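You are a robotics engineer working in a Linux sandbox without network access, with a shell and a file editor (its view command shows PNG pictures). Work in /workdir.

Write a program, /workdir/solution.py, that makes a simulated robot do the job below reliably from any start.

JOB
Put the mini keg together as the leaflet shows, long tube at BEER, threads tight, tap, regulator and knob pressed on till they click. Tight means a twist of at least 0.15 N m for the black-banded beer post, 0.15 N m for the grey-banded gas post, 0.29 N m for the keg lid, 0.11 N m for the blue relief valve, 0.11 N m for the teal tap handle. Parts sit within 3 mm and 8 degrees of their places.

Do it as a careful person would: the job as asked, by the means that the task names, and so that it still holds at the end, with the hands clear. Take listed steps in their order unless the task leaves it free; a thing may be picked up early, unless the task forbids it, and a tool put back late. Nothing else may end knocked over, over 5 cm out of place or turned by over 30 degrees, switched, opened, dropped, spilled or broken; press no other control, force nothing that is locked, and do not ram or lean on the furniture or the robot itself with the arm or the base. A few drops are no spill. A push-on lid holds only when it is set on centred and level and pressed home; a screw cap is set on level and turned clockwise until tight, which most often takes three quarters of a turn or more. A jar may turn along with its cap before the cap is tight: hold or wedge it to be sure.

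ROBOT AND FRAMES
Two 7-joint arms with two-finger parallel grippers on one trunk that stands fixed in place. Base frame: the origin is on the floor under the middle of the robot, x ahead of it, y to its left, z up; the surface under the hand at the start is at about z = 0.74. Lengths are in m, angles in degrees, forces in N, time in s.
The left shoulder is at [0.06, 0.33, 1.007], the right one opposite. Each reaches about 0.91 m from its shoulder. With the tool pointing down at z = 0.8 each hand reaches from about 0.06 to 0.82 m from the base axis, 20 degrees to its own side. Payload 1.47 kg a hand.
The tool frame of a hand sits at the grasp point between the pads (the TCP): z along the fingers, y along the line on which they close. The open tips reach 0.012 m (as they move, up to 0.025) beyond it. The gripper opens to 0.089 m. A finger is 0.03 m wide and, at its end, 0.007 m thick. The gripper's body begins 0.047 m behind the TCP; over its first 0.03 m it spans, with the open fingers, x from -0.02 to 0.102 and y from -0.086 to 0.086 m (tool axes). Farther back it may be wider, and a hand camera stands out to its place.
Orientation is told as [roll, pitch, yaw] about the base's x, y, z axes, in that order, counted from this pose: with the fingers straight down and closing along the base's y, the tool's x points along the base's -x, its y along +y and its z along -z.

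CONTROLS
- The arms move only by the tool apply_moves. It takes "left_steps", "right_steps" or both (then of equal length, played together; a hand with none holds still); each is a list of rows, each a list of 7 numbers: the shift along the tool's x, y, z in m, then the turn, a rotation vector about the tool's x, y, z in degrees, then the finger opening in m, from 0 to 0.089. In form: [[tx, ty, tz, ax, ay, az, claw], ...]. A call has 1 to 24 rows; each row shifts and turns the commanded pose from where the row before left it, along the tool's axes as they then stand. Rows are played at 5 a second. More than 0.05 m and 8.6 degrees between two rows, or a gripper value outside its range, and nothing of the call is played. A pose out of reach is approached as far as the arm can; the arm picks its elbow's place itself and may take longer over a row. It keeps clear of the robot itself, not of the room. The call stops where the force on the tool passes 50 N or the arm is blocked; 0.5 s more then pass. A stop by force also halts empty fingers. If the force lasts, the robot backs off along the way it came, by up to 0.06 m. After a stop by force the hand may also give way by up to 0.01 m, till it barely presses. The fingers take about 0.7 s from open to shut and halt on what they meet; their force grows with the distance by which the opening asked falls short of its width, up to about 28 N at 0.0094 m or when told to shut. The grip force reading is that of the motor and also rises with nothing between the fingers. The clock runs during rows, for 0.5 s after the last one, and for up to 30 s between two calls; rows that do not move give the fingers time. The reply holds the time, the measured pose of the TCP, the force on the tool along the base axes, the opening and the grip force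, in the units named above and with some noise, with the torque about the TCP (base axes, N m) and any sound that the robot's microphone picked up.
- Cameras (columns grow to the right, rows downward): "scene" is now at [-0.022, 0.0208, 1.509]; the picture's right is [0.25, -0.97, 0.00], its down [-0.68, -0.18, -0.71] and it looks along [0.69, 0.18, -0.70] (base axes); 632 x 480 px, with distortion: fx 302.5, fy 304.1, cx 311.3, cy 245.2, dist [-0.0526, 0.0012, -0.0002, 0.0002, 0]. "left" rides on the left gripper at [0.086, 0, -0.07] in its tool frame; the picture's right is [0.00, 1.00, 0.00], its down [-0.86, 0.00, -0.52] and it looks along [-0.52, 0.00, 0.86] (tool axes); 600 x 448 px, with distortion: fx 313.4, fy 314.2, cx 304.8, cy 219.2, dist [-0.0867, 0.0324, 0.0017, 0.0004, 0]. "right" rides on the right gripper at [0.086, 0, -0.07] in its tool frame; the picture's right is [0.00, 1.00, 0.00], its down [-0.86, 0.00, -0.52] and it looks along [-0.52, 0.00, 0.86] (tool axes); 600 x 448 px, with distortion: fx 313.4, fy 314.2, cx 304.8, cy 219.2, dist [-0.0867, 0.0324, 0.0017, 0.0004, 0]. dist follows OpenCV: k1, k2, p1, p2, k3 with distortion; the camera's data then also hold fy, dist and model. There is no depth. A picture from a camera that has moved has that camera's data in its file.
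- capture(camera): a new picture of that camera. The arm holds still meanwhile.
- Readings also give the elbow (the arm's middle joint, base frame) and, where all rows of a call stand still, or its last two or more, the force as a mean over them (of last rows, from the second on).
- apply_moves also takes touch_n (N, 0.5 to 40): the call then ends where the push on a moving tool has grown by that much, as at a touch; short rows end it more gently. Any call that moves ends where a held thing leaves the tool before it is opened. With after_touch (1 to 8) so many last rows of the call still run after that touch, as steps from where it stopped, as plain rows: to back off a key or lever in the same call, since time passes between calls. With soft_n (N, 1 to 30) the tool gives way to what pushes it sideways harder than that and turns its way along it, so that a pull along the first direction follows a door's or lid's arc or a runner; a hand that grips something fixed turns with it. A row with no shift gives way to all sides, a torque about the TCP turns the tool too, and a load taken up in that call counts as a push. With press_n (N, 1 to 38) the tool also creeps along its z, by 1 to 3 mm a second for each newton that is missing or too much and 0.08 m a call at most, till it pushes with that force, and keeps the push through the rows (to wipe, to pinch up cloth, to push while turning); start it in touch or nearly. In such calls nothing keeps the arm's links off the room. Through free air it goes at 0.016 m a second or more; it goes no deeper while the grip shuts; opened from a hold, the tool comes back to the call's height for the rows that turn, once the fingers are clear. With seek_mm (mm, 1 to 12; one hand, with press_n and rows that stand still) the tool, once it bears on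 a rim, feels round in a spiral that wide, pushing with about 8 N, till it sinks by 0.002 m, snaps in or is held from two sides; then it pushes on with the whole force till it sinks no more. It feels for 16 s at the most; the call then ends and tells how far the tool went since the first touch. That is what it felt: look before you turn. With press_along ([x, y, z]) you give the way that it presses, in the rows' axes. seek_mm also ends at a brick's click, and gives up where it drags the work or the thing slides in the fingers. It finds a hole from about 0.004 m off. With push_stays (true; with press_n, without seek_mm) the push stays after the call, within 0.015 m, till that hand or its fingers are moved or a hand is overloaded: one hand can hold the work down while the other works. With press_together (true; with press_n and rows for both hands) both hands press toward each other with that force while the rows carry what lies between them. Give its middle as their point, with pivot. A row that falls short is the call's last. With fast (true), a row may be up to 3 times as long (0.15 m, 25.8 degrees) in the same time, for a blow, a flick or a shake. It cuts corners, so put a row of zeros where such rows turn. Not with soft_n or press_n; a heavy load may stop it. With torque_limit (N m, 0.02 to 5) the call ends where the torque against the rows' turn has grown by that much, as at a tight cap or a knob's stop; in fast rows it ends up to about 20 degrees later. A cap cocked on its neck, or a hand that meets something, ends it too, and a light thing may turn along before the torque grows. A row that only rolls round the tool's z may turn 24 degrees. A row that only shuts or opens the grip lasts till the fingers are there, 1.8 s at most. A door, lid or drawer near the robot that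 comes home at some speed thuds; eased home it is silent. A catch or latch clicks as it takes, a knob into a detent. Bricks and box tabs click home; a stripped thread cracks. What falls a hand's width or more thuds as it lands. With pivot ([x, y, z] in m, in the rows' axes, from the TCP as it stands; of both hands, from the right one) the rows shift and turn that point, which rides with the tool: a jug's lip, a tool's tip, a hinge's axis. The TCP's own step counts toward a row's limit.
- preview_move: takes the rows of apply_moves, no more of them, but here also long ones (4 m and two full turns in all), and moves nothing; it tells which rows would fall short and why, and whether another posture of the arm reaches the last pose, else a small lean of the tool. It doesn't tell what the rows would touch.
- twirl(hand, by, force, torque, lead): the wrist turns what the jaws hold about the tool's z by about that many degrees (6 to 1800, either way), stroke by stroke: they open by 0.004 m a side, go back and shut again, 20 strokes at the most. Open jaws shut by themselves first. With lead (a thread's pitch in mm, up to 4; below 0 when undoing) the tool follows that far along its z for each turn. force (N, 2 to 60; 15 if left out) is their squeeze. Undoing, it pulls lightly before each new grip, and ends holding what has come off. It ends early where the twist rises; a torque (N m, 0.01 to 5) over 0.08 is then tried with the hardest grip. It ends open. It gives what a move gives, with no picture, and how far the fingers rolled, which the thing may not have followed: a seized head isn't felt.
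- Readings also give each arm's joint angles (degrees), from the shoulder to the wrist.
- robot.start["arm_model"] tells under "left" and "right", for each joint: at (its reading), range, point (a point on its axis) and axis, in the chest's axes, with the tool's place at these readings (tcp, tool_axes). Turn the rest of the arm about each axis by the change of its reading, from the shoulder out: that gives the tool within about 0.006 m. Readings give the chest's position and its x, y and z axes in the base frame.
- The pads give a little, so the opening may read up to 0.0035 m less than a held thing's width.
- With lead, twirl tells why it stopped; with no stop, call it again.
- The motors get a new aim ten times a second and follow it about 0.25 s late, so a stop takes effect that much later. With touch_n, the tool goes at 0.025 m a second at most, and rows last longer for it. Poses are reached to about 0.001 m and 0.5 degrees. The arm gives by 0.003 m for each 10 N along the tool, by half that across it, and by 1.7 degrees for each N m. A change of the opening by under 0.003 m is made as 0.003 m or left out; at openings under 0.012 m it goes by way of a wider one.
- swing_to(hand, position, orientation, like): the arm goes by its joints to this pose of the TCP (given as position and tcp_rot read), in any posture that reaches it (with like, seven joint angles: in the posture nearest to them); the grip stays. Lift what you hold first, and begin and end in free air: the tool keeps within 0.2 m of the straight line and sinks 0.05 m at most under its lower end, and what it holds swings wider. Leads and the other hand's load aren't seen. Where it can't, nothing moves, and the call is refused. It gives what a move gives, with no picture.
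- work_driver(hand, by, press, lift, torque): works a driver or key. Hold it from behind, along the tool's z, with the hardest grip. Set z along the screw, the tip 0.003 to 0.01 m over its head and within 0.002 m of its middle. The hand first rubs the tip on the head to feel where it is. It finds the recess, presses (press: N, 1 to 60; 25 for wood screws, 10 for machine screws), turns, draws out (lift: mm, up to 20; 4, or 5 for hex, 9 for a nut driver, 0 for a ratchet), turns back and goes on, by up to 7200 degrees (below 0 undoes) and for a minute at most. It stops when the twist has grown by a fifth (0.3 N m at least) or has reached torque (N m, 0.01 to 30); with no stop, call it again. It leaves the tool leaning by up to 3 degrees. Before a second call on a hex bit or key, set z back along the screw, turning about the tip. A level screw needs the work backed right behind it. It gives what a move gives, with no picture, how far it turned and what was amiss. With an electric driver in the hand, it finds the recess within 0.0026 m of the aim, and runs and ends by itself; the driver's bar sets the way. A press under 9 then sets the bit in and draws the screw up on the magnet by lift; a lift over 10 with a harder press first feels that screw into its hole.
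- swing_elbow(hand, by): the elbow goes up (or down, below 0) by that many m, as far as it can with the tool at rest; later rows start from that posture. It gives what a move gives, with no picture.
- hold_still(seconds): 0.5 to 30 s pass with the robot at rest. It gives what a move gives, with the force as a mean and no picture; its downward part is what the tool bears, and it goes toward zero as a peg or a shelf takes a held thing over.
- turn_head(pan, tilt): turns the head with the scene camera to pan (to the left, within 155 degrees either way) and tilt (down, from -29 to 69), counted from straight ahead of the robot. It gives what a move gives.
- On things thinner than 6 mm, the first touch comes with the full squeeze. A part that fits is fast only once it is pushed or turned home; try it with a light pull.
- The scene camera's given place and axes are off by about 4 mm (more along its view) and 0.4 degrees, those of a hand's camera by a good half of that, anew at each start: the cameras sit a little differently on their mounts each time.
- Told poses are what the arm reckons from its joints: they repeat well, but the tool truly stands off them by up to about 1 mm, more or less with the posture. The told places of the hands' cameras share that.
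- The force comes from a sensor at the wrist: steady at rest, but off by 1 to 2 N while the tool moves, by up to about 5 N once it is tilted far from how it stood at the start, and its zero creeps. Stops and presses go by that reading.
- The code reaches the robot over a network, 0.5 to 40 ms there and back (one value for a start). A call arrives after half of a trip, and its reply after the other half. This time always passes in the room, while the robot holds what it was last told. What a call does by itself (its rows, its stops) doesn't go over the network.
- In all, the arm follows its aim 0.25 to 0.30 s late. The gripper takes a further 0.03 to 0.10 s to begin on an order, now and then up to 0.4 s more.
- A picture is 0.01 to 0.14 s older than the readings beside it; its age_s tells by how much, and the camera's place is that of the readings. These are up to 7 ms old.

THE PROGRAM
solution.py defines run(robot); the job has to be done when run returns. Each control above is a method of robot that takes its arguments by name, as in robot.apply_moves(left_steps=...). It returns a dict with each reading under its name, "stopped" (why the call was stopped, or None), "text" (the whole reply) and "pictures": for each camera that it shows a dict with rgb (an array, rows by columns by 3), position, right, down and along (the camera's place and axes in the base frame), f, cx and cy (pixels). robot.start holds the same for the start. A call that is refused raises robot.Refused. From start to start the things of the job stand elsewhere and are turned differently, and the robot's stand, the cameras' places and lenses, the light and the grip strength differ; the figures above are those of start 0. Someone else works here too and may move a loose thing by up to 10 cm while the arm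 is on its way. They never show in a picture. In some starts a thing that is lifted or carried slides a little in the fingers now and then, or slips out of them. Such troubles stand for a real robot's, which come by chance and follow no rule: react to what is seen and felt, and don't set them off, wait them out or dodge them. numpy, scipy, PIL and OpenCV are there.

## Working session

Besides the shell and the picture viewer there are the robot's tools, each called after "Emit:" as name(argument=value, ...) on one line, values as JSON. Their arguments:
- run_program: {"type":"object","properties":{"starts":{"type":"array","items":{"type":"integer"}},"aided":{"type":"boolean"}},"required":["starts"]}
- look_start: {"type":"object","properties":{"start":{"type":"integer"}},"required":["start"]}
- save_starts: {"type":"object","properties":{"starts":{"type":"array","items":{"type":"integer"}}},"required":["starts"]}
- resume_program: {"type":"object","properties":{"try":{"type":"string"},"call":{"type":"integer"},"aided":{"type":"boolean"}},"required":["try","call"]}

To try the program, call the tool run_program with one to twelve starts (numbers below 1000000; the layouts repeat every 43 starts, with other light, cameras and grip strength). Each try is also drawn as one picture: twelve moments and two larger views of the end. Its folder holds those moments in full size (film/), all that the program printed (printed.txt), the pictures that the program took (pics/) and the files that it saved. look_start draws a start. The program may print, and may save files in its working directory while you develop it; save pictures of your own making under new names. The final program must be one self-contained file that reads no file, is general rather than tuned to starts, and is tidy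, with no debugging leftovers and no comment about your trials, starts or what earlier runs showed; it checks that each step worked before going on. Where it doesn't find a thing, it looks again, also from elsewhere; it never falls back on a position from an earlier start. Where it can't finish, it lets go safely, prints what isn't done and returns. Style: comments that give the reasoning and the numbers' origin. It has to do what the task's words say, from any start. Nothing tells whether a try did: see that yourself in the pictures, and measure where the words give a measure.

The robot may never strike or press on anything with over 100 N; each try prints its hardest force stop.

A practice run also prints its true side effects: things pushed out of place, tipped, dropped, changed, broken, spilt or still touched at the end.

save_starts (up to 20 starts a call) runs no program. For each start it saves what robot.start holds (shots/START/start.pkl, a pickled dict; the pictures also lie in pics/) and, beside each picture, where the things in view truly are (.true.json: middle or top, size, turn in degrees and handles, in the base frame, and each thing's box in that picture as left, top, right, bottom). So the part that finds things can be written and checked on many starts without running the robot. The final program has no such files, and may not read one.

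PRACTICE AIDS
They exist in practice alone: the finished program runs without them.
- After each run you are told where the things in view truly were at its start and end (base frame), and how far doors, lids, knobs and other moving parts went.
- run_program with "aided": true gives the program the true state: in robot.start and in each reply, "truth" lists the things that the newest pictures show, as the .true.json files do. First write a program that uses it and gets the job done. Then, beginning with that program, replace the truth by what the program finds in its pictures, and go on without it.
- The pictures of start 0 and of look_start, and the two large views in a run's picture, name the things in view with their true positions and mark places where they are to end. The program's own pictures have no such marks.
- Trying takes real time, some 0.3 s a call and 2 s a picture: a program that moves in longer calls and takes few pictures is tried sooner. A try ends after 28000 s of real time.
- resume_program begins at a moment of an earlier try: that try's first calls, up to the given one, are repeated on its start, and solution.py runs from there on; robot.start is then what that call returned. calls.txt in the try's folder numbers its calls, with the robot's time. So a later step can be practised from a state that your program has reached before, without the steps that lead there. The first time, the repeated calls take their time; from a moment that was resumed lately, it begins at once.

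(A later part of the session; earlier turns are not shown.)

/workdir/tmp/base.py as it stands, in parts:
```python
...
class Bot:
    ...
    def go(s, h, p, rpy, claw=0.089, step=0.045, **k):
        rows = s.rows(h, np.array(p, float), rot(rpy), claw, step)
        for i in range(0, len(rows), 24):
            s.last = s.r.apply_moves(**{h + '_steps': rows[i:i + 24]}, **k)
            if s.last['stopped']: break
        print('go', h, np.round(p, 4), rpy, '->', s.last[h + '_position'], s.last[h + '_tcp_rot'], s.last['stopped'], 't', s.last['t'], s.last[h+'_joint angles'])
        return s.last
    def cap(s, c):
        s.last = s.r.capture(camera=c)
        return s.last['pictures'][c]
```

Emit:
run_program(starts=[0], aided=true)

```text
start 0: the program crashed; ended at 3 s after 3 calls; force stops 0; side effects: none; picture: runs/003_start0/film.png
truly, at the start (base frame, m): long dip tube middle [0.631, 0.422, 0.82], turned -68.0 degrees; poppet middle [0.684, 0.288, 0.772], turned -68.0 degrees; lid gasket middle [0.481, 0.47, 0.743], turned -91.0 degrees; black-banded beer post middle [0.494, 0.362, 0.76], turned 5.0 degrees; black beer tap middle [0.675, -0.124, 0.772], turned 134.0 degrees; grey-banded gas post middle [0.434, 0.365, 0.76], turned -41.0 degrees; grey gas regulator middle [0.647, -0.247, 0.772], turned 47.0 degrees; keg lid middle [0.564, -0.087, 0.749], turned 41.0 degrees; blue relief valve middle [0.448, 0.083, 0.75], turned -118.0 degrees; teal tap handle middle [0.417, 0.008, 0.767], turned -8.0 degrees; yellow pressure knob middle [0.472, -0.049, 0.747], turned 163.0 degrees; valve rest middle [0.57, -0.17, 0.745], turned -90.0 degrees; mini keg middle [0.6, 0.1, 0.843], turned -90.0 degrees; blue hose plug middle [0.411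, 0.699, 0.748], turned 0.0 degrees; blue gas hose middle [0.445, 0.609, 0.744]; worn washer middle [0.46, -0.4, 0.744], turned -90.0 degrees
truly, at the end (base frame, m): long dip tube middle [0.631, 0.422, 0.82], turned -68.0 degrees; short dip tube middle [0.806, 0.329, 0.759], turned -164.0 degrees; poppet middle [0.684, 0.288, 0.772], turned -68.0 degrees; lid gasket middle [0.481, 0.47, 0.743], turned -91.0 degrees; black-banded beer post middle [0.494, 0.362, 0.76], turned 5.0 degrees; black beer tap middle [0.675, -0.124, 0.772], turned 134.0 degrees; grey-banded gas post middle [0.434, 0.365, 0.76], turned -41.0 degrees; grey gas regulator middle [0.647, -0.247, 0.772], turned 47.0 degrees; keg lid middle [0.564, -0.087, 0.749], turned 41.0 degrees; blue relief valve middle [0.448, 0.083, 0.75], turned -118.0 degrees; teal tap handle middle [0.417, 0.008, 0.767], turned -8.0 degrees; yellow pressure knob middle [0.472, -0.049, 0.747], turned 163.0 degrees; mini keg middle [0.6, 0.1, 0.843], turned -90.0 degrees; leaflet middle [0.938, 0.074, 0.973], turned -89.0 degrees; blue hose plug middle [0.411, 0.699, 0.748], turned 0.0 degrees; blue gas hose middle [0.445, 0.609, 0.744]
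['Refused', 'start']
go right [0.5  0.   1.12] [0, 0, 0] -> [0.4994, 0.0003, 1.1198] [0.0, 0.0, 0.0] None t 1.2 [30.9, 17.2, 8.0, 70.0, -2.4, 93.0, -141.7]
t: 1.2
left_position: [0.3088, 0.6436, 1.1333]
left_tcp_rot: [0.0, 0.0, 0.1]
left_contact_force: [-0.2, 0.2, 0.1]
left_wrist_torque: [-0.04, -0.04, 0.0]
left_finger_gap: 0.0889
left_gripper_force: 0.0
left_joint angles: [-52.5, -13.7, 0.8, 104.0, 0.2, 89.7, 128.3]
left_elbow: [0.0493, 0.3151, 1.304]
right_position: [0.4994, 0.0003, 1.1198]
right_tcp_rot: [0.0, 0.0, 0.0]
right_contact_force: [-0.1, 0.1, -0.2]
right_wrist_torque: [-0.01, -0.02, 0.0]
right_finger_gap: 0.0889
right_gripper_force: 0.0
right_joint angles: [30.9, 17.2, 8.0, 70.0, -2.4, 93.0, -141.7]
right_elbow: [0.1729, -0.254, 1.2719]
right joints allow a turn about the tool's z of: [320.0, -30.0]
chest position: [0.0001, 0.0, 1.007]
chest axes: [[1.0, 0.0, 0.0], [0.0, 1.0, 0.0], [0.0, 0.0, 1.0]]
head pan, tilt: [14.5, 44.4]
dict_keys(['stopped', 'text', 't', 'left_position', 'left_tcp_rot', 'left_contact_force', 'left_wrist_torque', 'left_finger_gap', 'left_gripper_force', 'left_joint angles', 'left_elbow', 'right_position', 'right_tcp_rot', 'right_contact_force', 'right_wrist_torque', 'right_finger_gap', 'right_gripper_force', 'right_joint angles', 'right_elbow', "right joints allow a turn about the tool's z of", 'chest position', 'chest axes', 'head pan, tilt', 'truth', 'pictures']) dict_keys([])
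go right [0.62 0.1  1.12] [0, -35, 0] -> [0.6196, 0.0998, 1.1206] [-0.1, -35.1, 0.2] None t 3.1 [41.4, 27.8, 4.4, 66.0, -29.4, 62.8, -127.1]
Traceback (most recent call last):
  File "solution.py", line 39, in run
    b.go('right', [x, y, z], [0, pit, 0])
    ~~~~^^^^^^^^^^^^^^^^^^^^^^^^^^^^^^^^^
  File "solution.py", line 24, in go
    rows = s.rows(h, np.array(p, float), rot(rpy), claw, step)
  File "solution.py", line 14, in rows
    p0, Ra = s.pose(h)
             ~~~~~~^^^
  File "solution.py", line 12, in pose
    return np.array(s.last[h + '_position'], float), rot(s.last[h + '_tcp_rot'])
                    ~~~~~~^^^^^^^^^^^^^^^^^
KeyError: 'right_position'
```

```bash
cd /workdir; python3 - <<'EOF'
s=open('tmp/base.py').read()
s=s.replace("""        s.last = s.r.capture(camera=c)
        return s.last['pictures'][c]""","""        s.shot = s.r.capture(camera=c)
        return s.shot['pictures'][c]""")
open('tmp/base.py','w').write(s)
EOF
cat tmp/base.py > solution.py; cat >> solution.py <<'EOF'
def run(robot):
    b = Bot(robot)
    r = b.go('right', [0.5, 0.0, 1.12], [0, 0, 0])
    for (x, y, z, pit) in [(0.62, 0.1, 1.12, -35), (0.76, 0.19, 1.08, -40), (0.76, 0.08, 1.08, -40), (0.76, -0.03, 1.08, -40), (0.78, -0.03, 0.99, -40), (0.78, 0.08, 0.99, -40), (0.78, 0.19, 0.99, -40)]:
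        b.go('right', [x, y, z], [0, pit, 0])
        r = b.cap('right')
    print(b.shot['text']); print(b.shot.keys())
    b.go('right', [0.6, 0.1, 1.1], [0, 0, 0]); b.cap('right')
    b.go('right', [0.58, 0.1, 1.0], [0, 0, 0]); b.cap('right')
    b.go('right', [0.62, 0.1, 1.02], [0, 30, 0]); b.cap('right')
    b.cap('scene')
EOF
ls runs/*; cat runs/003_start0/calls.txt
```

```text
calls.txt
film
film.png
pics
printed.txt
solution.py
1 1.2 s apply_moves
2 3.1 s apply_moves
3 3.2 s capture
```

Emit:
run_program(starts=[0], aided=true)

```text
start 0: the program ran to its end; ended at 16 s after 22 calls; force stops 0; side effects: none; picture: runs/004_start0/film.png
truly, at the start (base frame, m): long dip tube middle [0.631, 0.422, 0.82], turned -68.0 degrees; poppet middle [0.684, 0.288, 0.772], turned -68.0 degrees; lid gasket middle [0.481, 0.47, 0.743], turned -91.0 degrees; black-banded beer post middle [0.494, 0.362, 0.76], turned 5.0 degrees; black beer tap middle [0.675, -0.124, 0.772], turned 134.0 degrees; grey-banded gas post middle [0.434, 0.365, 0.76], turned -41.0 degrees; grey gas regulator middle [0.647, -0.247, 0.772], turned 47.0 degrees; keg lid middle [0.564, -0.087, 0.749], turned 41.0 degrees; blue relief valve middle [0.448, 0.083, 0.75], turned -118.0 degrees; teal tap handle middle [0.417, 0.008, 0.767], turned -8.0 degrees; yellow pressure knob middle [0.472, -0.049, 0.747], turned 163.0 degrees; valve rest middle [0.57, -0.17, 0.745], turned -90.0 degrees; mini keg middle [0.6, 0.1, 0.843], turned -90.0 degrees; blue hose plug middle [0.411, 0.699, 0.748], turned 0.0 degrees; blue gas hose middle [0.445, 0.609, 0.744]; worn washer middle [0.46, -0.4, 0.744], turned -90.0 degrees
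truly, at the end (base frame, m): long dip tube middle [0.631, 0.422, 0.82], turned -68.0 degrees; poppet middle [0.666, 0.333, 0.772], turned -68.0 degrees; poppet middle [0.684, 0.288, 0.772], turned -68.0 degrees; lid gasket middle [0.481, 0.47, 0.743], turned -91.0 degrees; black-banded beer post middle [0.494, 0.362, 0.76], turned 5.0 degrees; black beer tap middle [0.675, -0.124, 0.772], turned 134.0 degrees; grey-banded gas post middle [0.434, 0.365, 0.76], turned -41.0 degrees; grey gas regulator middle [0.647, -0.247, 0.772], turned 47.0 degrees; keg lid middle [0.564, -0.087, 0.749], turned 41.0 degrees; blue relief valve middle [0.448, 0.083, 0.75], turned -118.0 degrees; teal tap handle middle [0.417, 0.008, 0.767], turned -8.0 degrees; yellow pressure knob middle [0.472, -0.049, 0.747], turned 163.0 degrees; mini keg middle [0.6, 0.1, 0.843], turned -90.0 degrees; leaflet middle [0.938, 0.074, 0.973], turned -89.0 degrees; tube stand middle [0.658, 0.355, 0.754], turned -68.0 degrees; valve rest middle [0.57, -0.17, 0.745], turned -90.0 degrees
go right [0.5  0.   1.12] [0, 0, 0] -> [0.4994, 0.0003, 1.1198] [0.0, 0.0, 0.0] None t 1.2 [30.9, 17.2, 8.0, 70.0, -2.4, 93.0, -141.7]
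go right [0.62 0.1  1.12] [0, -35, 0] -> [0.6196, 0.0998, 1.1206] [-0.1, -35.1, 0.2] None t 3.1 [41.4, 27.8, 4.4, 66.0, -29.4, 62.8, -127.1]
go right [0.76 0.19 1.08] [0, -40, 0] -> [0.6796, 0.1361, 1.1012] [0.1, -36.9, 0.0] None t 4.4 [43.7, 55.1, 0.6, 25.1, -26.2, 73.1, -134.4]
go right [0.76 0.08 1.08] [0, -40, 0] -> [0.733, 0.0974, 1.0868] [-0.1, -39.4, -0.2] None t 5.7 [38.8, 59.2, -1.0, 22.0, -24.4, 68.3, -138.4]
go right [ 0.76 -0.03  1.08] [0, -40, 0] -> [0.7601, -0.0303, 1.08] [0.2, -40.0, 0.0] None t 7.5 [26.7, 33.4, 0.3, 68.0, -24.5, 44.3, -140.8]
go right [ 0.78 -0.03  0.99] [0, -40, 0] -> [0.7799, -0.0294, 0.9919] [0.2, -40.0, 0.0] None t 9.5 [26.2, 39.8, -1.1, 71.7, -27.6, 34.5, -136.4]
go right [0.78 0.08 0.99] [0, -40, 0] -> [0.7808, 0.0787, 0.9915] [-0.4, -40.0, 0.2] None t 10.8 [34.6, 61.4, -0.8, 34.0, -26.4, 53.1, -135.6]
go right [0.78 0.19 0.99] [0, -40, 0] -> [0.7804, 0.0866, 0.9882] [-0.3, -40.0, 0.3] None t 12.4 [35.3, 69.6, -0.6, 19.8, -25.1, 58.9, -138.0]
taken
dict_keys(['stopped', 'text', 'taken', 'truth', 'pictures'])
go right [0.6 0.1 1.1] [0, 0, 0] -> [0.7378, 0.0877, 1.0115] [0.2, -31.3, -0.1] None t 13.7 [38.7, 59.7, -8.6, 29.8, -11.3, 65.3, -141.4]
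go right [0.58 0.1  1.  ] [0, 0, 0] -> [0.5796, 0.101, 1.0011] [0.1, -0.1, 0.1] None t 15.3 [39.2, 51.2, 1.2, 35.3, -0.9, 93.4, -140.1]
go right [0.62 0.1  1.02] [0, 30, 0] -> [0.5801, 0.0998, 1.0017] [0.0, 0.8, 0.0] None t 16.1 [39.2, 59.8, 0.9, 19.3, -0.3, 101.5, -140.4]
```

```bash
cd /workdir; ls runs/004_start0/pics; cat > tmp/mont.py <<'EOF'
import sys
from PIL import Image, ImageDraw
def mont(files, out, cols=3, scale=1.0, crop=None):
    ims=[Image.open(f).convert('RGB') for f in files]
    if crop: ims=[i.crop(crop) for i in ims]
    ims=[i.resize((int(i.width*scale),int(i.height*scale)),Image.LANCZOS) for i in ims]
    w=max(i.width for i in ims); h=max(i.height for i in ims)
    rows=(len(ims)+cols-1)//cols
    W=Image.new('RGB',(w*cols,h*rows))
    for k,i in enumerate(ims):
        d=ImageDraw.Draw(i); d.text((3,3),'/'.join(files[k].split('/')[-3::2]),fill=(255,255,0))
        W.paste(i,(w*(k%cols),h*(k//cols)))
    W.save(out)
if __name__=='__main__':
    import argparse
    a=argparse.ArgumentParser(); a.add_argument('files',nargs='+'); a.add_argument('-o',default='tmp/m.png'); a.add_argument('-c',type=int,default=3); a.add_argument('-s',type=float,default=1.0); a.add_argument('--crop',default=None)
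    a=a.parse_args(); mont(a.files,a.o,a.c,a.s,tuple(map(int,a.crop.split(','))) if a.crop else None)
EOF
python3 tmp/mont.py $(ls runs/004_start0/pics/*right.png | tail -10 | head -9)
```

```text
000_left.json
000_left.png
000_right.json
000_right.png
000_scene.json
000_scene.png
003_right.json
003_right.png
005_right.json
005_right.png
008_right.json
008_right.png
010_right.json
010_right.png
012_right.json
012_right.png
015_right.json
015_right.png
017_right.json
017_right.png
019_right.json
019_right.png
021_right.json
021_right.png
024_right.json
024_right.png
025_scene.json
025_scene.png
```

View /workdir/tmp/m.png

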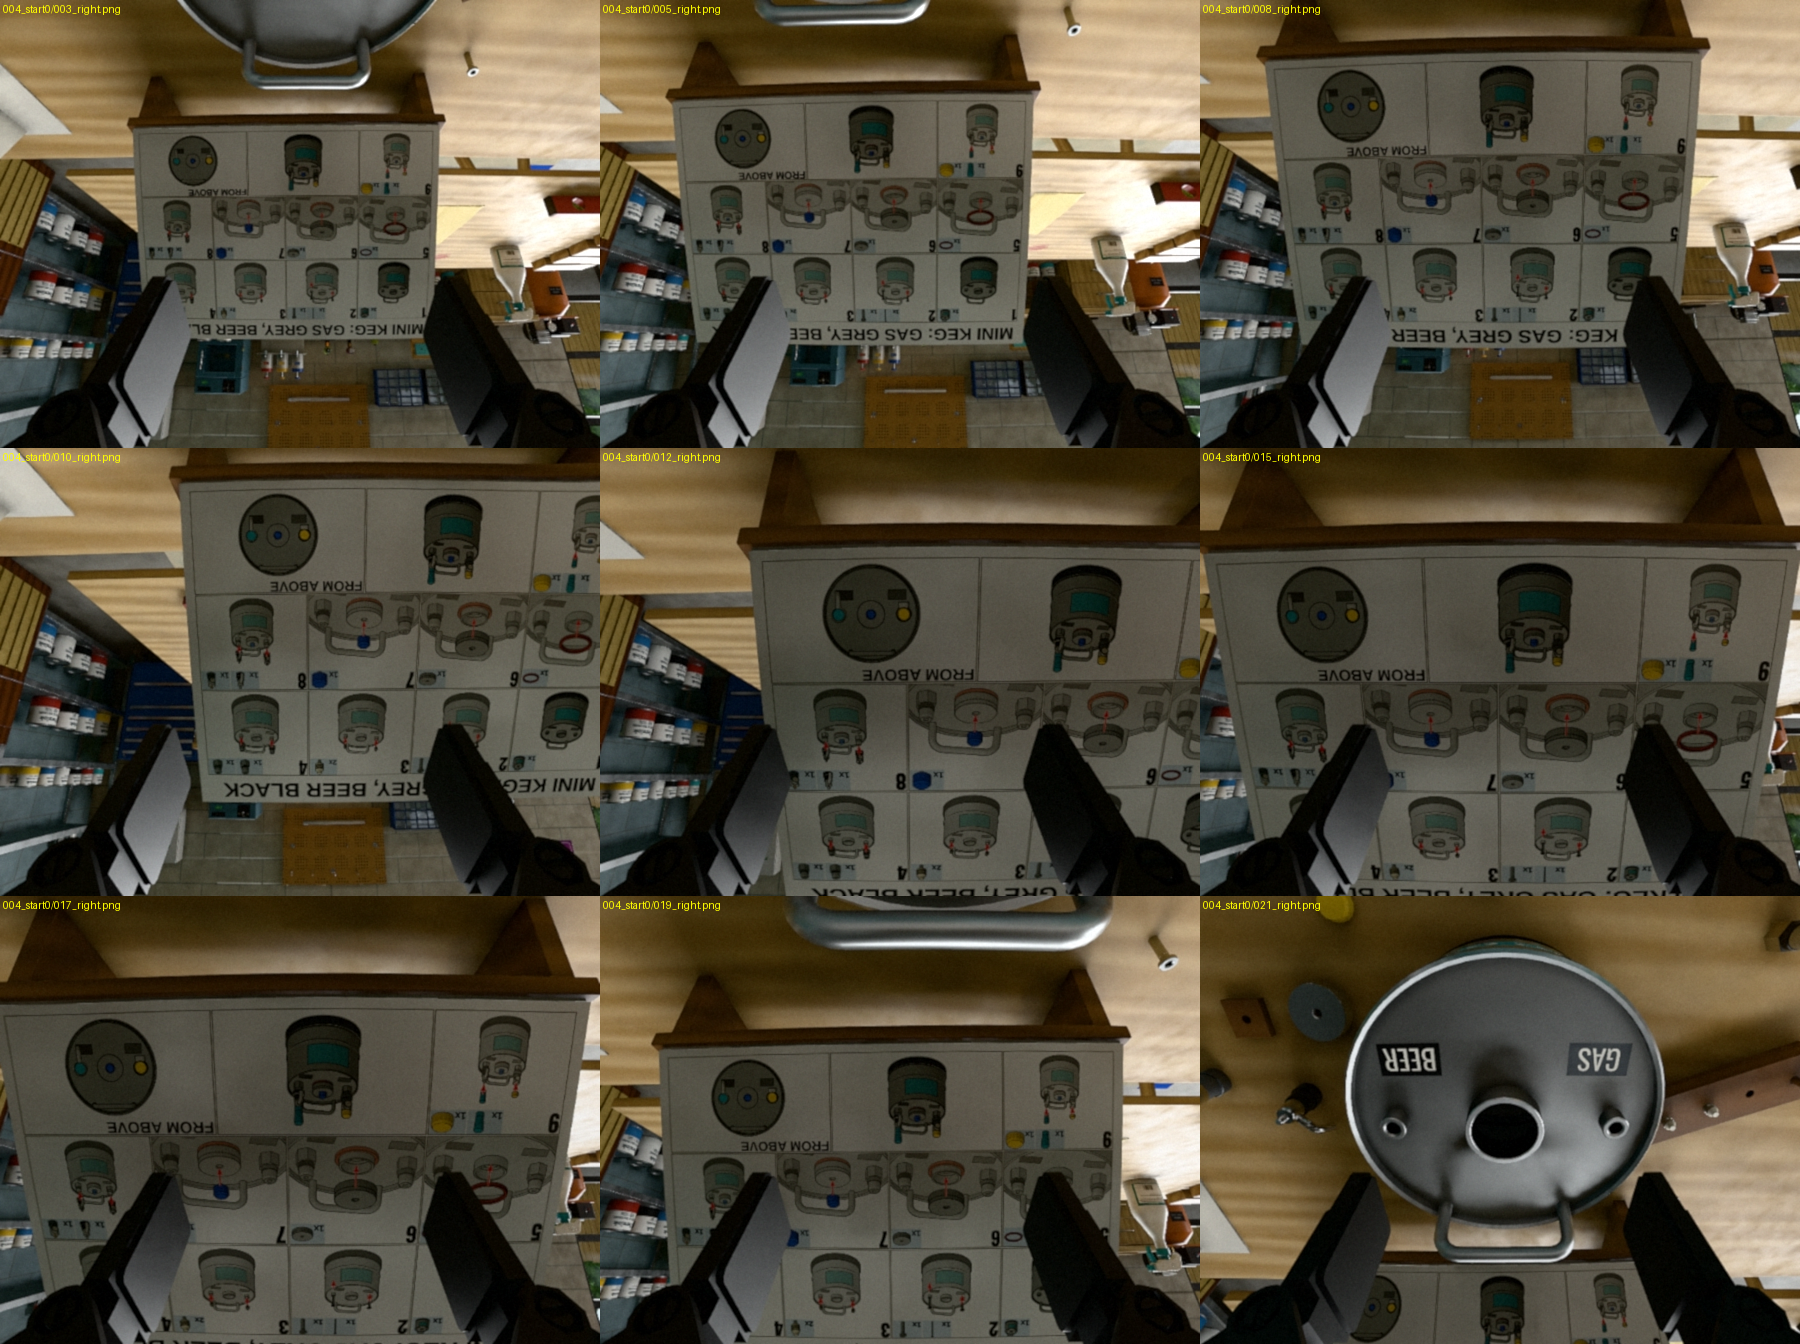

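```bash
cd /workdir; python3 -c "
from PIL import Image, ImageOps
a=Image.open('runs/004_start0/pics/017_right.png').crop((0,90,600,448)).rotate(180).resize((1800,1074),Image.BICUBIC)
a=a.point(lambda v:min(255,int(v*2.2))); a.save('tmp/a.png')
a=Image.open('runs/004_start0/pics/019_right.png').crop((60,140,540,448)).rotate(180).resize((1680,1078),Image.BICUBIC)
a=a.point(lambda v:min(255,int(v*2.0))); a.save('tmp/b.png')
"
```

```text
(no output)
```

View /workdir/tmp/a.png

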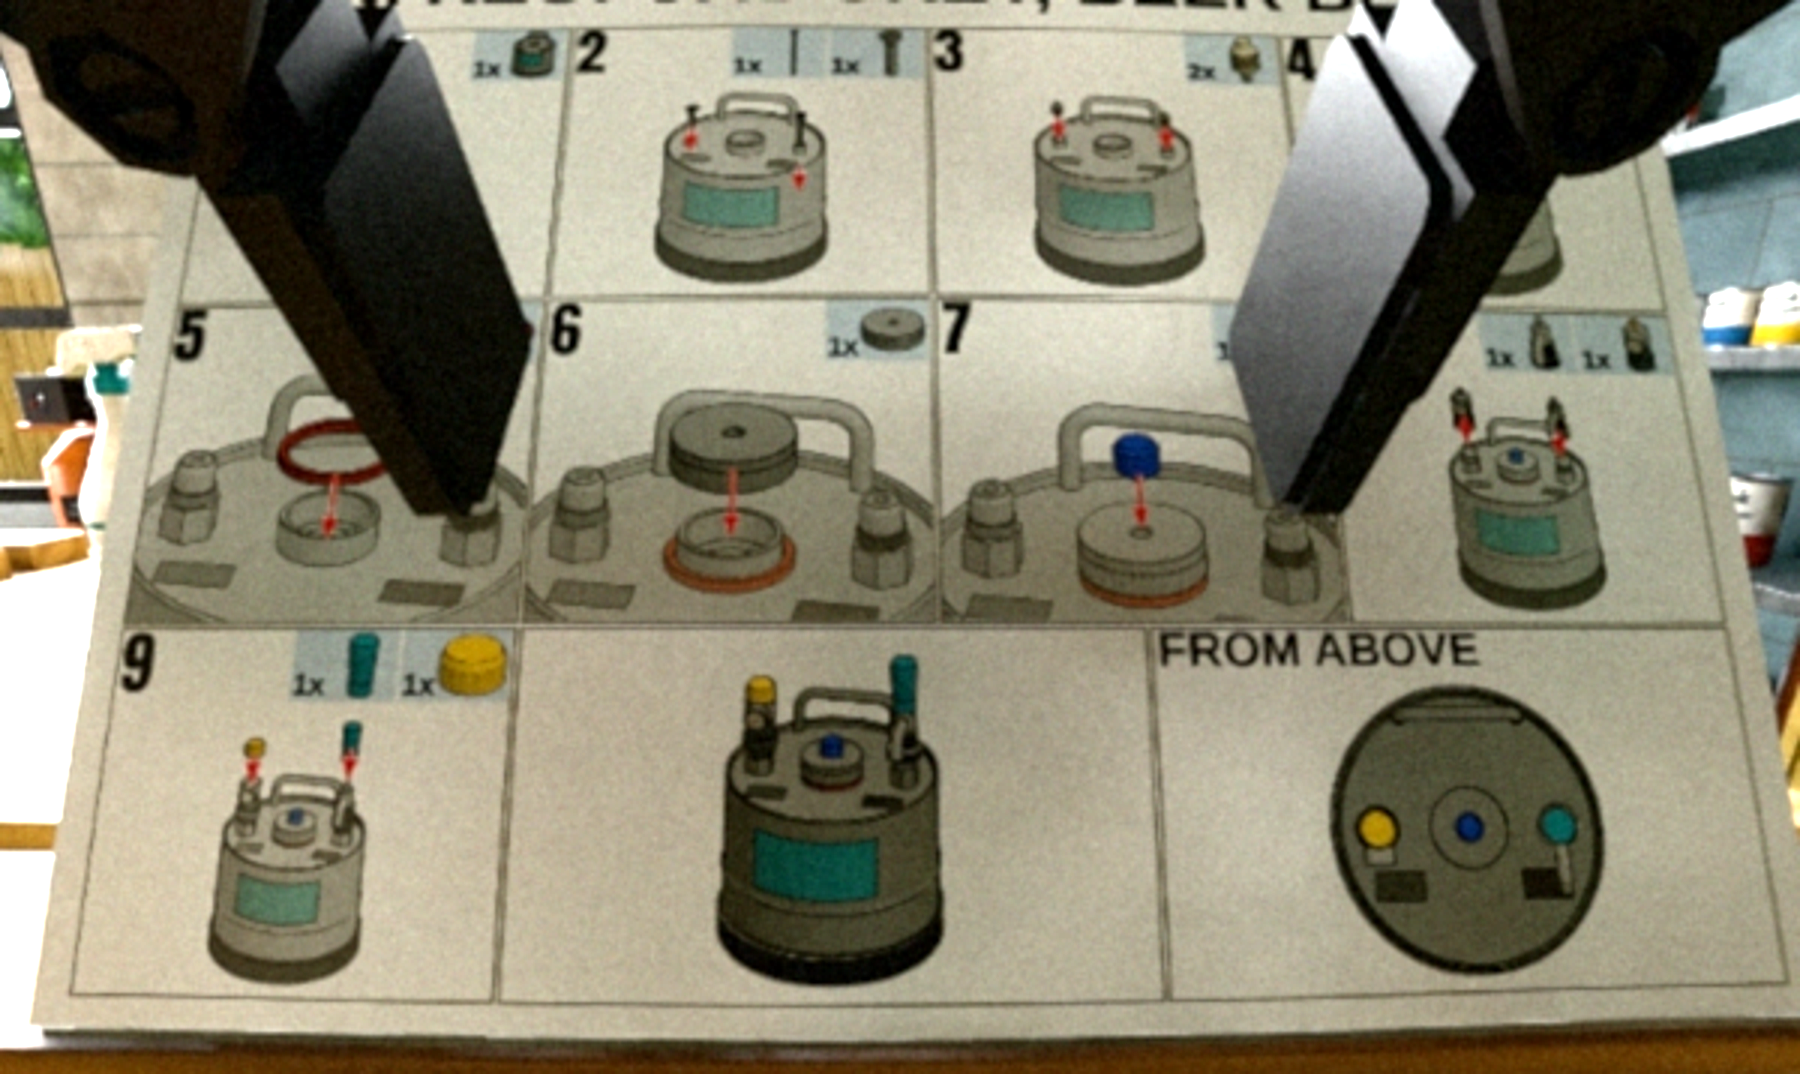

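```bash
cd /workdir; cat > tmp/stats.py <<'EOF'
import json,pickle,collections,numpy as np
import matplotlib; matplotlib.use('Agg')
import matplotlib.pyplot as plt
A=collections.defaultdict(list); B=collections.defaultdict(list)
for s in range(32):
    seen={}
    for c in ['scene','right','left']:
        d=json.load(open(f'shots/{s}/pics/000_{c}.true.json'))
        for t in d['things']: seen[(t['name'],tuple(t['centre']))]=t
    keg=[t for t in seen.values() if t['name']=='mini keg'][0]
    st=pickle.load(open(f'shots/{s}/start.pkl','rb'))
    print(s,keg['centre'],keg['yaw'],st['left_position'],st['left_tcp_rot'],st['right_position'],st['right_tcp_rot'],st['head pan, tilt'],st['left_joint angles'][6],st['right_joint angles'][6], [ (t['centre'],t['yaw']) for t in seen.values() if t['name']=='leaflet'])
    for t in seen.values():
        A[t['name']].append(t['centre']+[t.get('yaw',0),t.get('tilt',0)]); B[t['name']].append(np.array(t['centre'])-keg['centre'])
for n in A:
    a=np.array(A[n]); b=np.array(B[n]); print(n,len(a),a.min(0),a.max(0),'rel',b.min(0)[:2].round(3),b.max(0)[:2].round(3), np.hypot(b[:,0],b[:,1]).min().round(3))
fig,ax=plt.subplots(1,2,figsize=(18,8))
for k,n in enumerate(A):
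    a=np.array(A[n]); b=np.array(B[n]); m='osd^v'[k//10]
    ax[0].plot(-a[:,1],a[:,0],m,label=n); ax[1].plot(-b[:,1],b[:,0],m)
ax[0].legend(fontsize=7); ax[0].axis('equal'); ax[1].axis('equal'); ax[0].grid(); ax[1].grid(); plt.tight_layout(); plt.savefig('tmp/a.png',dpi=90)
EOF
python3 tmp/stats.py
```

```text
Traceback (most recent call last):
  File "/workdir/tmp/stats.py", line 2, in <module>
    import matplotlib; matplotlib.use('Agg')
    ^^^^^^^^^^^^^^^^^
ModuleNotFoundError: No module named 'matplotlib'
```

```bash
cd /workdir; pip list 2>/dev/null | head -50; which gcc g++ cc; free -g; python3 - <<'EOF'
s=open('tmp/stats.py').read()
s=s.replace("import matplotlib; matplotlib.use('Agg')\nimport matplotlib.pyplot as plt\n","")
s=s[:s.index('fig,ax')]
open('tmp/stats.py','w').write(s)
EOF
python3 tmp/stats.py
```

```text
               total        used        free      shared  buff/cache   available
Mem:               3           0           3           0           0           3
Swap:              0           0           0
0 [0.6, 0.1, 0.843] -90.0 [0.3088, 0.6436, 1.1333] [0.0, 0.0, 0.1] [0.4531, -0.0943, 1.0364] [0.0, 0.0, 0.0] [14.5, 44.4] 128.3 -149.3 []
1 [0.6, 0.05, 0.843] -90.0 [0.3595, 0.1555, 1.0886] [0.1, 0.0, 0.0] [0.4734, -0.1338, 1.0595] [0.0, 0.0, 0.0] [6.5, 51.0] -140.5 -154.7 []
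2 [0.65, -0.05, 0.843] -90.0 [0.4426, 0.1358, 1.0483] [0.0, 0.0, 0.1] [0.4229, -0.1888, 1.0375] [0.1, 0.0, 0.0] [-2.6, 50.3] -147.6 -139.1 []
3 [0.55, 0.05, 0.843] -90.0 [0.405, 0.2243, 1.0717] [0.0, 0.0, 0.0] [0.45, -0.1097, 1.0526] [0.0, 0.0, 0.0] [7.5, 54.3] -144.1 -150.4 []
4 [0.55, 0.0, 0.843] -90.0 [0.3617, 0.1498, 1.1254] [0.0, 0.0, 0.0] [0.3598, -0.1546, 1.1173] [0.0, 0.0, 0.0] [-0.8, 53.5] -139.5 -138.2 []
5 [0.55, -0.05, 0.843] -90.0 [0.3678, 0.1336, 1.116] [0.0, 0.0, 0.0] [0.4014, -0.2303, 1.052] [-0.1, 0.1, -0.1] [-3.5, 52.9] -139.3 -138.6 []
6 [0.55, 0.0, 0.843] -90.0 [0.4191, 0.1973, 1.0605] [0.2, 0.1, 0.1] [0.3495, -0.1766, 1.1117] [0.0, 0.0, 0.0] [2.8, 52.6] -154.8 -138.0 []
7 [0.55, 0.0, 0.843] -90.0 [0.361, 0.1528, 1.0957] [-0.1, -0.1, 0.0] [0.4398, -0.1436, 1.0635] [-0.2, -0.1, -0.1] [-4.5, 53.2] -138.2 -141.9 []
8 [0.6, 0.0, 0.843] -90.0 [0.3777, 0.1033, 1.1252] [0.0, 0.0, 0.0] [0.4153, -0.2056, 1.0922] [0.0, 0.0, 0.0] [-1.8, 51.3] -141.2 -139.7 []which: no gcc in (/usr/local/sbin:/usr/local/bin:/usr/sbin:/usr/bin:/sbin:/bin)
which: no g++ in (/usr/local/sbin:/usr/local/bin:/usr/sbin:/usr/bin:/sbin:/bin)
which: no cc in (/usr/local/sbin:/usr/local/bin:/usr/sbin:/usr/bin:/sbin:/bin)
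Traceback (most recent call last):
  File "/workdir/tmp/stats.py", line 8, in <module>
    keg=[t for t in seen.values() if t['name']=='mini keg'][0]
        ~~~~~~~~~~~~~~~~~~~~~~~~~~~~~~~~~~~~~~~~~~~~~~~~~~~^^^
IndexError: list index out of range
```

```bash
cd /workdir; sed -i "s/    keg=\[t for t in seen.values() if t\['name'\]=='mini keg'\]\[0\]/    keg=[t for t in seen.values() if t['name']=='mini keg']\n    if not keg: print(s,'no keg',[(t['name'],t['centre']) for t in seen.values()]); continue\n    keg=keg[0]/" tmp/stats.py; python3 tmp/stats.py | tail -n +9; python3 -c "
import importlib,pkgutil
print([m.name for m in pkgutil.iter_modules() if not m.name.startswith('_') and 'site-packages' in str(m.module_finder)])"
```

```text
8 [0.6, 0.0, 0.843] -90.0 [0.3777, 0.1033, 1.1252] [0.0, 0.0, 0.0] [0.4153, -0.2056, 1.0922] [0.0, 0.0, 0.0] [-1.8, 51.3] -141.2 -139.7 []
9 no keg [('long dip tube', [0.726, 0.241, 0.82]), ('poppet', [0.731, 0.145, 0.772]), ('short dip tube', [0.696, 0.124, 0.759]), ('poppet', [0.733, 0.097, 0.772]), ('lid gasket', [0.604, 0.139, 0.743]), ('black-banded beer post', [0.53, 0.067, 0.76]), ('black beer tap', [0.686, -0.255, 0.772]), ('grey-banded gas post', [0.515, -0.075, 0.76]), ('grey gas regulator', [0.772, -0.374, 0.772]), ('keg lid', [0.573, -0.285, 0.749]), ('blue relief valve', [0.777, 0.03, 0.75]), ('teal tap handle', [0.507, -0.402, 0.767]), ('yellow pressure knob', [0.564, -0.412, 0.747]), ('blue hose plug', [0.461, 0.499, 0.748]), ('blue hose plug', [0.529, 0.499, 0.748]), ('blue gas hose', [0.495, 0.409, 0.744])]
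10 [0.55, 0.05, 0.843] -90.0 [0.4101, 0.2141, 1.0495] [0.0, 0.0, 0.0] [0.3616, -0.15, 1.0922] [0.0, 0.0, 0.1] [-0.3, 53.0] -155.8 -139.9 []
11 [0.65, 0.1, 0.843] -90.0 [0.4273, 0.1775, 1.0581] [0.0, -0.1, -0.2] [0.3611, -0.1515, 1.1214] [0.0, -0.1, 0.0] [7.4, 50.0] -153.8 -138.0 []
12 [0.55, 0.0, 0.843] -90.0 [0.4358, 0.1537, 1.0241] [0.0, 0.1, 0.1] [0.4135, -0.2084, 1.0481] [-0.1, -0.1, 0.0] [0.5, 52.4] -152.3 -138.4 []
13 [0.6, 0.05, 0.843] -90.0 [0.3296, 0.6263, 1.1234] [0.0, 0.0, 0.1] [0.3773, -0.1082, 1.0731] [0.1, -0.1, 0.1] [5.2, 50.6] 133.0 -139.5 []
14 [0.55, 0.0, 0.843] -90.0 [0.3543, 0.167, 1.0936] [0.0, 0.0, 0.1] [0.4253, -0.1829, 1.0257] [0.0, 0.1, -0.1] [0.8, 55.0] -138.6 -139.3 []
15 [0.55, 0.05, 0.843] -90.0 [0.4237, 0.1861, 1.0607] [0.0, 0.0, 0.0] [0.3485, -0.1788, 1.1096] [-0.1, -0.1, 0.1] [2.1, 53.8] -154.3 -138.1 []
16 [0.55, 0.05, 0.843] -90.0 [0.4221, 0.1888, 1.0862] [0.0, 0.0, -0.1] [0.41, -0.2141, 1.0833] [0.0, 0.0, 0.1] [-4.3, 54.1] -154.7 -139.5 []
17 [0.55, 0.1, 0.843] -90.0 [0.4066, 0.2215, 1.0551] [0.0, 0.0, 0.1] [0.4923, -0.0907, 1.0294] [0.0, -0.2, 0.1] [8.0, 52.9] -141.4 -150.5 []
18 [0.55, -0.05, 0.843] -90.0 [0.4327, 0.1652, 1.0607] [0.0, 0.0, 0.0] [0.3694, -0.1302, 1.1016] [-0.1, 0.1, 0.0] [3.6, 52.8] -141.0 -139.6 []
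19 [0.55, -0.1, 0.843] -90.0 [0.3731, 0.1193, 1.0993] [0.1, 0.0, 0.0] [0.3446, -0.1859, 1.1287] [0.0, 0.0, 0.0] [-1.9, 52.8] -141.1 -138.2 []
20 [0.55, 0.0, 0.843] -90.0 [0.4822, 0.1103, 1.0281] [0.1, 0.0, -0.1] [0.3578, -0.159, 1.1229] [0.1, -0.1, 0.0] [0.5, 53.8] -152.6 -137.5 []
21 [0.55, 0.1, 0.843] -90.0 [0.3838, 0.2591, 1.1307] [0.0, -0.1, 0.1] [0.5196, -0.0839, 1.0402] [0.0, 0.0, 0.0] [10.4, 52.3] -139.6 -149.1 [([0.863, 0.103, 0.973], -90.0)]
22 [0.55, 0.05, 0.843] -90.0 [0.3627, 0.1467, 1.1103] [0.0, 0.0, 0.0] [0.4125, -0.2098, 1.0836] [0.0, 0.0, 0.1] [3.6, 52.2] -139.1 -139.5 []
23 [0.55, 0.0, 0.843] -90.0 [0.4395, 0.146, 1.0269] [0.0, 0.0, 0.1] [0.412, -0.2114, 1.0489] [-0.1, -0.1, 0.0] [-3.3, 53.7] -141.4 -138.4 []
24 [0.55, 0.0, 0.843] -90.0 [0.4011, 0.2314, 1.085] [0.0, 0.0, 0.1] [0.3655, -0.1405, 1.0914] [0.0, 0.0, 0.1] [0.4, 52.8] -157.3 -139.5 []
25 [0.55, 0.0, 0.843] -90.0 [0.3841, 0.0779, 1.0716] [0.0, 0.0, 0.0] [0.3477, -0.18, 1.1129] [0.0, 0.0, 0.0] [-2.8, 52.4] -140.4 -138.1 []
26 [0.65, 0.0, 0.843] -90.0 [0.382, 0.0858, 1.0562] [0.1, 0.0, 0.0] [0.409, -0.2162, 1.0399] [0.0, -0.1, 0.0] [-4.7, 52.1] -141.8 -138.2 []
27 [0.55, 0.0, 0.843] -90.0 [0.4373, 0.152, 1.0506] [0.1, 0.0, 0.1] [0.3658, -0.14, 1.0771] [0.0, -0.1, 0.0] [4.7, 50.9] -141.6 -138.8 []
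28 [0.55, -0.1, 0.843] -90.0 [0.385, 0.0707, 1.1137] [0.0, 0.0, 0.0] [0.3745, -0.2717, 1.1229] [0.0, 0.0, 0.0] [-8.7, 51.9] -141.9 -138.8 []
29 [0.6, 0.1, 0.843] -90.0 [0.4898, 0.3953, 1.0814] [-0.1, 0.0, 0.2] [0.3835, -0.0787, 1.0677] [0.0, 0.0, 0.0] [5.4, 51.2] 153.7 -141.2 []
30 [0.55, 0.1, 0.843] -90.0 [0.3726, 0.2746, 1.0793] [0.0, -0.1, 0.1] [0.3735, -0.1166, 1.0941] [0.0, 0.1, 0.0] [12.9, 54.3] -133.9 -140.4 []
31 no keg [('long dip tube', [0.739, 0.379, 0.82]), ('poppet', [0.728, 0.284, 0.772]), ('short dip tube', [0.701, 0.359, 0.759]), ('poppet', [0.723, 0.236, 0.772]), ('lid gasket', [0.55, 0.285, 0.743]), ('black-banded beer post', [0.448, 0.086, 0.76]), ('black beer tap', [0.699, -0.143, 0.772]), ('grey-banded gas post', [0.647, 0.275, 0.76]), ('grey gas regulator', [0.519, -0.151, 0.772]), ('keg lid', [0.625, -0.34, 0.749]), ('blue relief valve', [0.493, -0.295, 0.75]), ('teal tap handle', [0.63, -0.12, 0.767]), ('yellow pressure knob', [0.464, -0.219, 0.747]), ('blue hose plug', [0.411, 0.649, 0.748]), ('blue gas hose', [0.445, 0.559, 0.744]), ('blue hose plug', [0.479, 0.649, 0.748])]
long dip tube 30 [   0.517    0.22     0.82  -114.       0.   ] [  0.734   0.46    0.82  -57.      0.   ] rel [-0.033  0.285] [0.114 0.36 ] 0.291
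poppet 59 [ 5.44e-01  7.70e-02  7.72e-01 -1.14e+02  0.00e+00] [  0.732   0.371   0.772 -57.      0.   ] rel [-0.006  0.146] [0.132 0.271] 0.152
lid gasket 30 [ 3.41e-01 -1.07e-01  7.43e-01 -1.31e+02  0.00e+00] [  0.717   0.47    0.743 172.      0.   ] rel [-0.209 -0.157] [0.156 0.404] 0.16
black-banded beer post 29 [   0.352   -0.264    0.76  -180.       0.   ] [  0.814   0.478   0.76  176.      0.   ] rel [-0.198 -0.164] [0.174 0.378] 0.138
black beer tap 30 [   0.465   -0.287    0.772 -173.       0.   ] [ 7.73e-01 -3.20e-02  7.72e-01  1.64e+02  0.00e+00] rel [-0.085 -0.302] [ 0.174 -0.082] 0.149
grey-banded gas post 27 [ 3.60e-01 -1.05e-01  7.60e-01 -1.73e+02  0.00e+00] [  0.772   0.446   0.76  129.      0.   ] rel [-0.19  -0.043] [0.216 0.423] 0.142
grey gas regulator 30 [   0.435   -0.403    0.772 -174.       0.   ] [ 7.91e-01 -1.37e-01  7.72e-01  1.75e+02  0.00e+00] rel [-0.115 -0.397] [ 0.228 -0.173] 0.178
keg lid 29 [   0.364   -0.389    0.749 -154.       0.   ] [8.72e-01 5.60e-02 7.49e-01 1.75e+02 0.00e+00] rel [-0.186 -0.389] [0.222 0.056] 0.159
blue relief valve 27 [   0.379   -0.309    0.75  -135.       0.   ] [7.23e-01 8.30e-02 7.50e-01 1.59e+02 0.00e+00] rel [-0.204 -0.358] [0.173 0.053] 0.134
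teal tap handle 29 [   0.343   -0.405    0.767 -180.       0.   ] [7.37e-01 9.00e-02 7.67e-01 1.68e+02 0.00e+00] rel [-0.207 -0.394] [0.187 0.04 ] 0.139
yellow pressure knob 30 [   0.343   -0.414    0.747 -176.       0.   ] [ 5.99e-01 -4.90e-02  7.47e-01  1.72e+02  0.00e+00] rel [-0.207 -0.378] [ 0.049 -0.149] 0.19
valve rest 28 [  0.52   -0.37    0.745 -90.      0.   ] [  0.62   -0.17    0.745 -90.      0.   ] rel [-0.03 -0.27] [-0.03 -0.27] 0.272
mini keg 30 [  0.55   -0.1     0.843 -90.      0.   ] [  0.65    0.1     0.843 -90.      0.   ] rel [0. 0.] [0. 0.] 0.0
blue hose plug 2 [ 0.411  0.649  0.748  0.    90.   ] [ 0.411  0.699  0.748  0.    90.   ] rel [-0.189  0.599] [-0.189  0.599] 0.628
blue gas hose 2 [0.395 0.459 0.744 0.    0.   ] [0.445 0.609 0.744 0.    0.   ] rel [-0.155  0.509] [-0.155  0.509] 0.532
worn washer 5 [  0.41   -0.55    0.744 -90.      0.   ] [  0.51   -0.4     0.744 -90.      0.   ] rel [-0.14 -0.5 ] [-0.14 -0.5 ] 0.519
short dip tube 29 [ 5.18e-01  5.50e-02  7.45e-01 -1.59e+02  0.00e+00] [  0.782   0.434   0.759 174.     85.   ] rel [-0.032  0.083] [0.232 0.384] 0.131
new washer 3 [  0.51   -0.45    0.756 -90.      0.   ] [  0.56   -0.4     0.756 -90.      0.   ] rel [-0.04 -0.5 ] [-0.04 -0.5 ] 0.502
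tube stand 20 [   0.542    0.148    0.754 -112.       0.   ] [  0.683   0.393   0.754 -57.      0.   ] rel [-0.008  0.22 ] [0.118 0.293] 0.221
red gas hose 1 [0.51  0.459 0.744 0.    0.   ] [0.51  0.459 0.744 0.    0.   ] rel [-0.04   0.509] [-0.04   0.509] 0.511
leaflet 1 [  0.863   0.103   0.973 -90.      0.   ] [  0.863   0.103   0.973 -90.      0.   ] rel [0.313 0.003] [0.313 0.003] 0.313
['OpenGL', 'PIL', 'absl', 'etils', 'fsspec', 'glfw', 'importlib_resources', 'mujoco', 'numpy', 'scipy', 'typing_extensions', 'zipp']
```

```bash
cd /workdir; cat > tmp/lay.py <<'EOF'
import json,numpy as np,cv2
def things(s):
    seen={}
    for c in ['scene','right','left']:
        d=json.load(open(f'/workdir/shots/{s}/pics/000_{c}.true.json'))
        for t in d['things']: seen[(t['name'],tuple(t['centre']))]=t
    return list(seen.values())
if __name__=='__main__':
    col={'long':(255,0,255),'poppet':(120,120,120),'short':(255,0,0),'lid g':(0,0,255),'black-':(0,0,0),'grey-':(150,150,150),'black b':(0,80,0),'grey g':(0,160,160),'keg lid':(90,90,90),'blue r':(255,100,0),'teal':(160,160,0),'yellow':(0,220,255),'mini':(50,50,50),'valve':(30,60,120)}
    W=np.full((4*330,4*480,3),255,np.uint8)
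    import sys
    off=int(sys.argv[1])
    for s in range(off,off+16):
        k=s-off
        im=W[(k//4)*330:(k//4+1)*330,(k%4)*480:(k%4+1)*480]
        P=lambda c:(int(240-c[1]*480),int(330-(c[0]-0.28)*480))
        cv2.rectangle(im,(0,0),(479,329),(0,0,0)); cv2.putText(im,str(s),(5,20),0,0.7,(0,0,0))
        for t in things(s):
            if t.get('tilt',0) not in (0,) and 'hose' not in t['name']: print(s,t)
            for n,c in col.items():
                if t['name'].startswith(n):
                    cv2.circle(im,P(t['centre']),int(t['size'][0]*240),c,2 if n in('mini','lid g') else -1)
                    if n in('black b','grey g'):
                        a=np.radians(t['yaw']); cv2.line(im,P(t['centre']),P(np.array(t['centre'][:2])+0.04*np.array([np.cos(a),np.sin(a)])),c)
                    cv2.putText(im,t['name'][:7],(P(t['centre'])[0]+8,P(t['centre'])[1]),0,0.3,(0,0,0))
    cv2.imwrite('/workdir/tmp/a.png',W)
EOF
python3 tmp/lay.py 16;  python3 tmp/lay.py 0
```

```text
19 {'name': 'short dip tube', 'centre': [0.702, 0.055, 0.745], 'size': [0.014, 0.014, 0.039], 'yaw': -131.0, 'tilt': 85, 'foot_top_z': [0.735, 0.756], 'box': [260, 289, 270, 299]}
```

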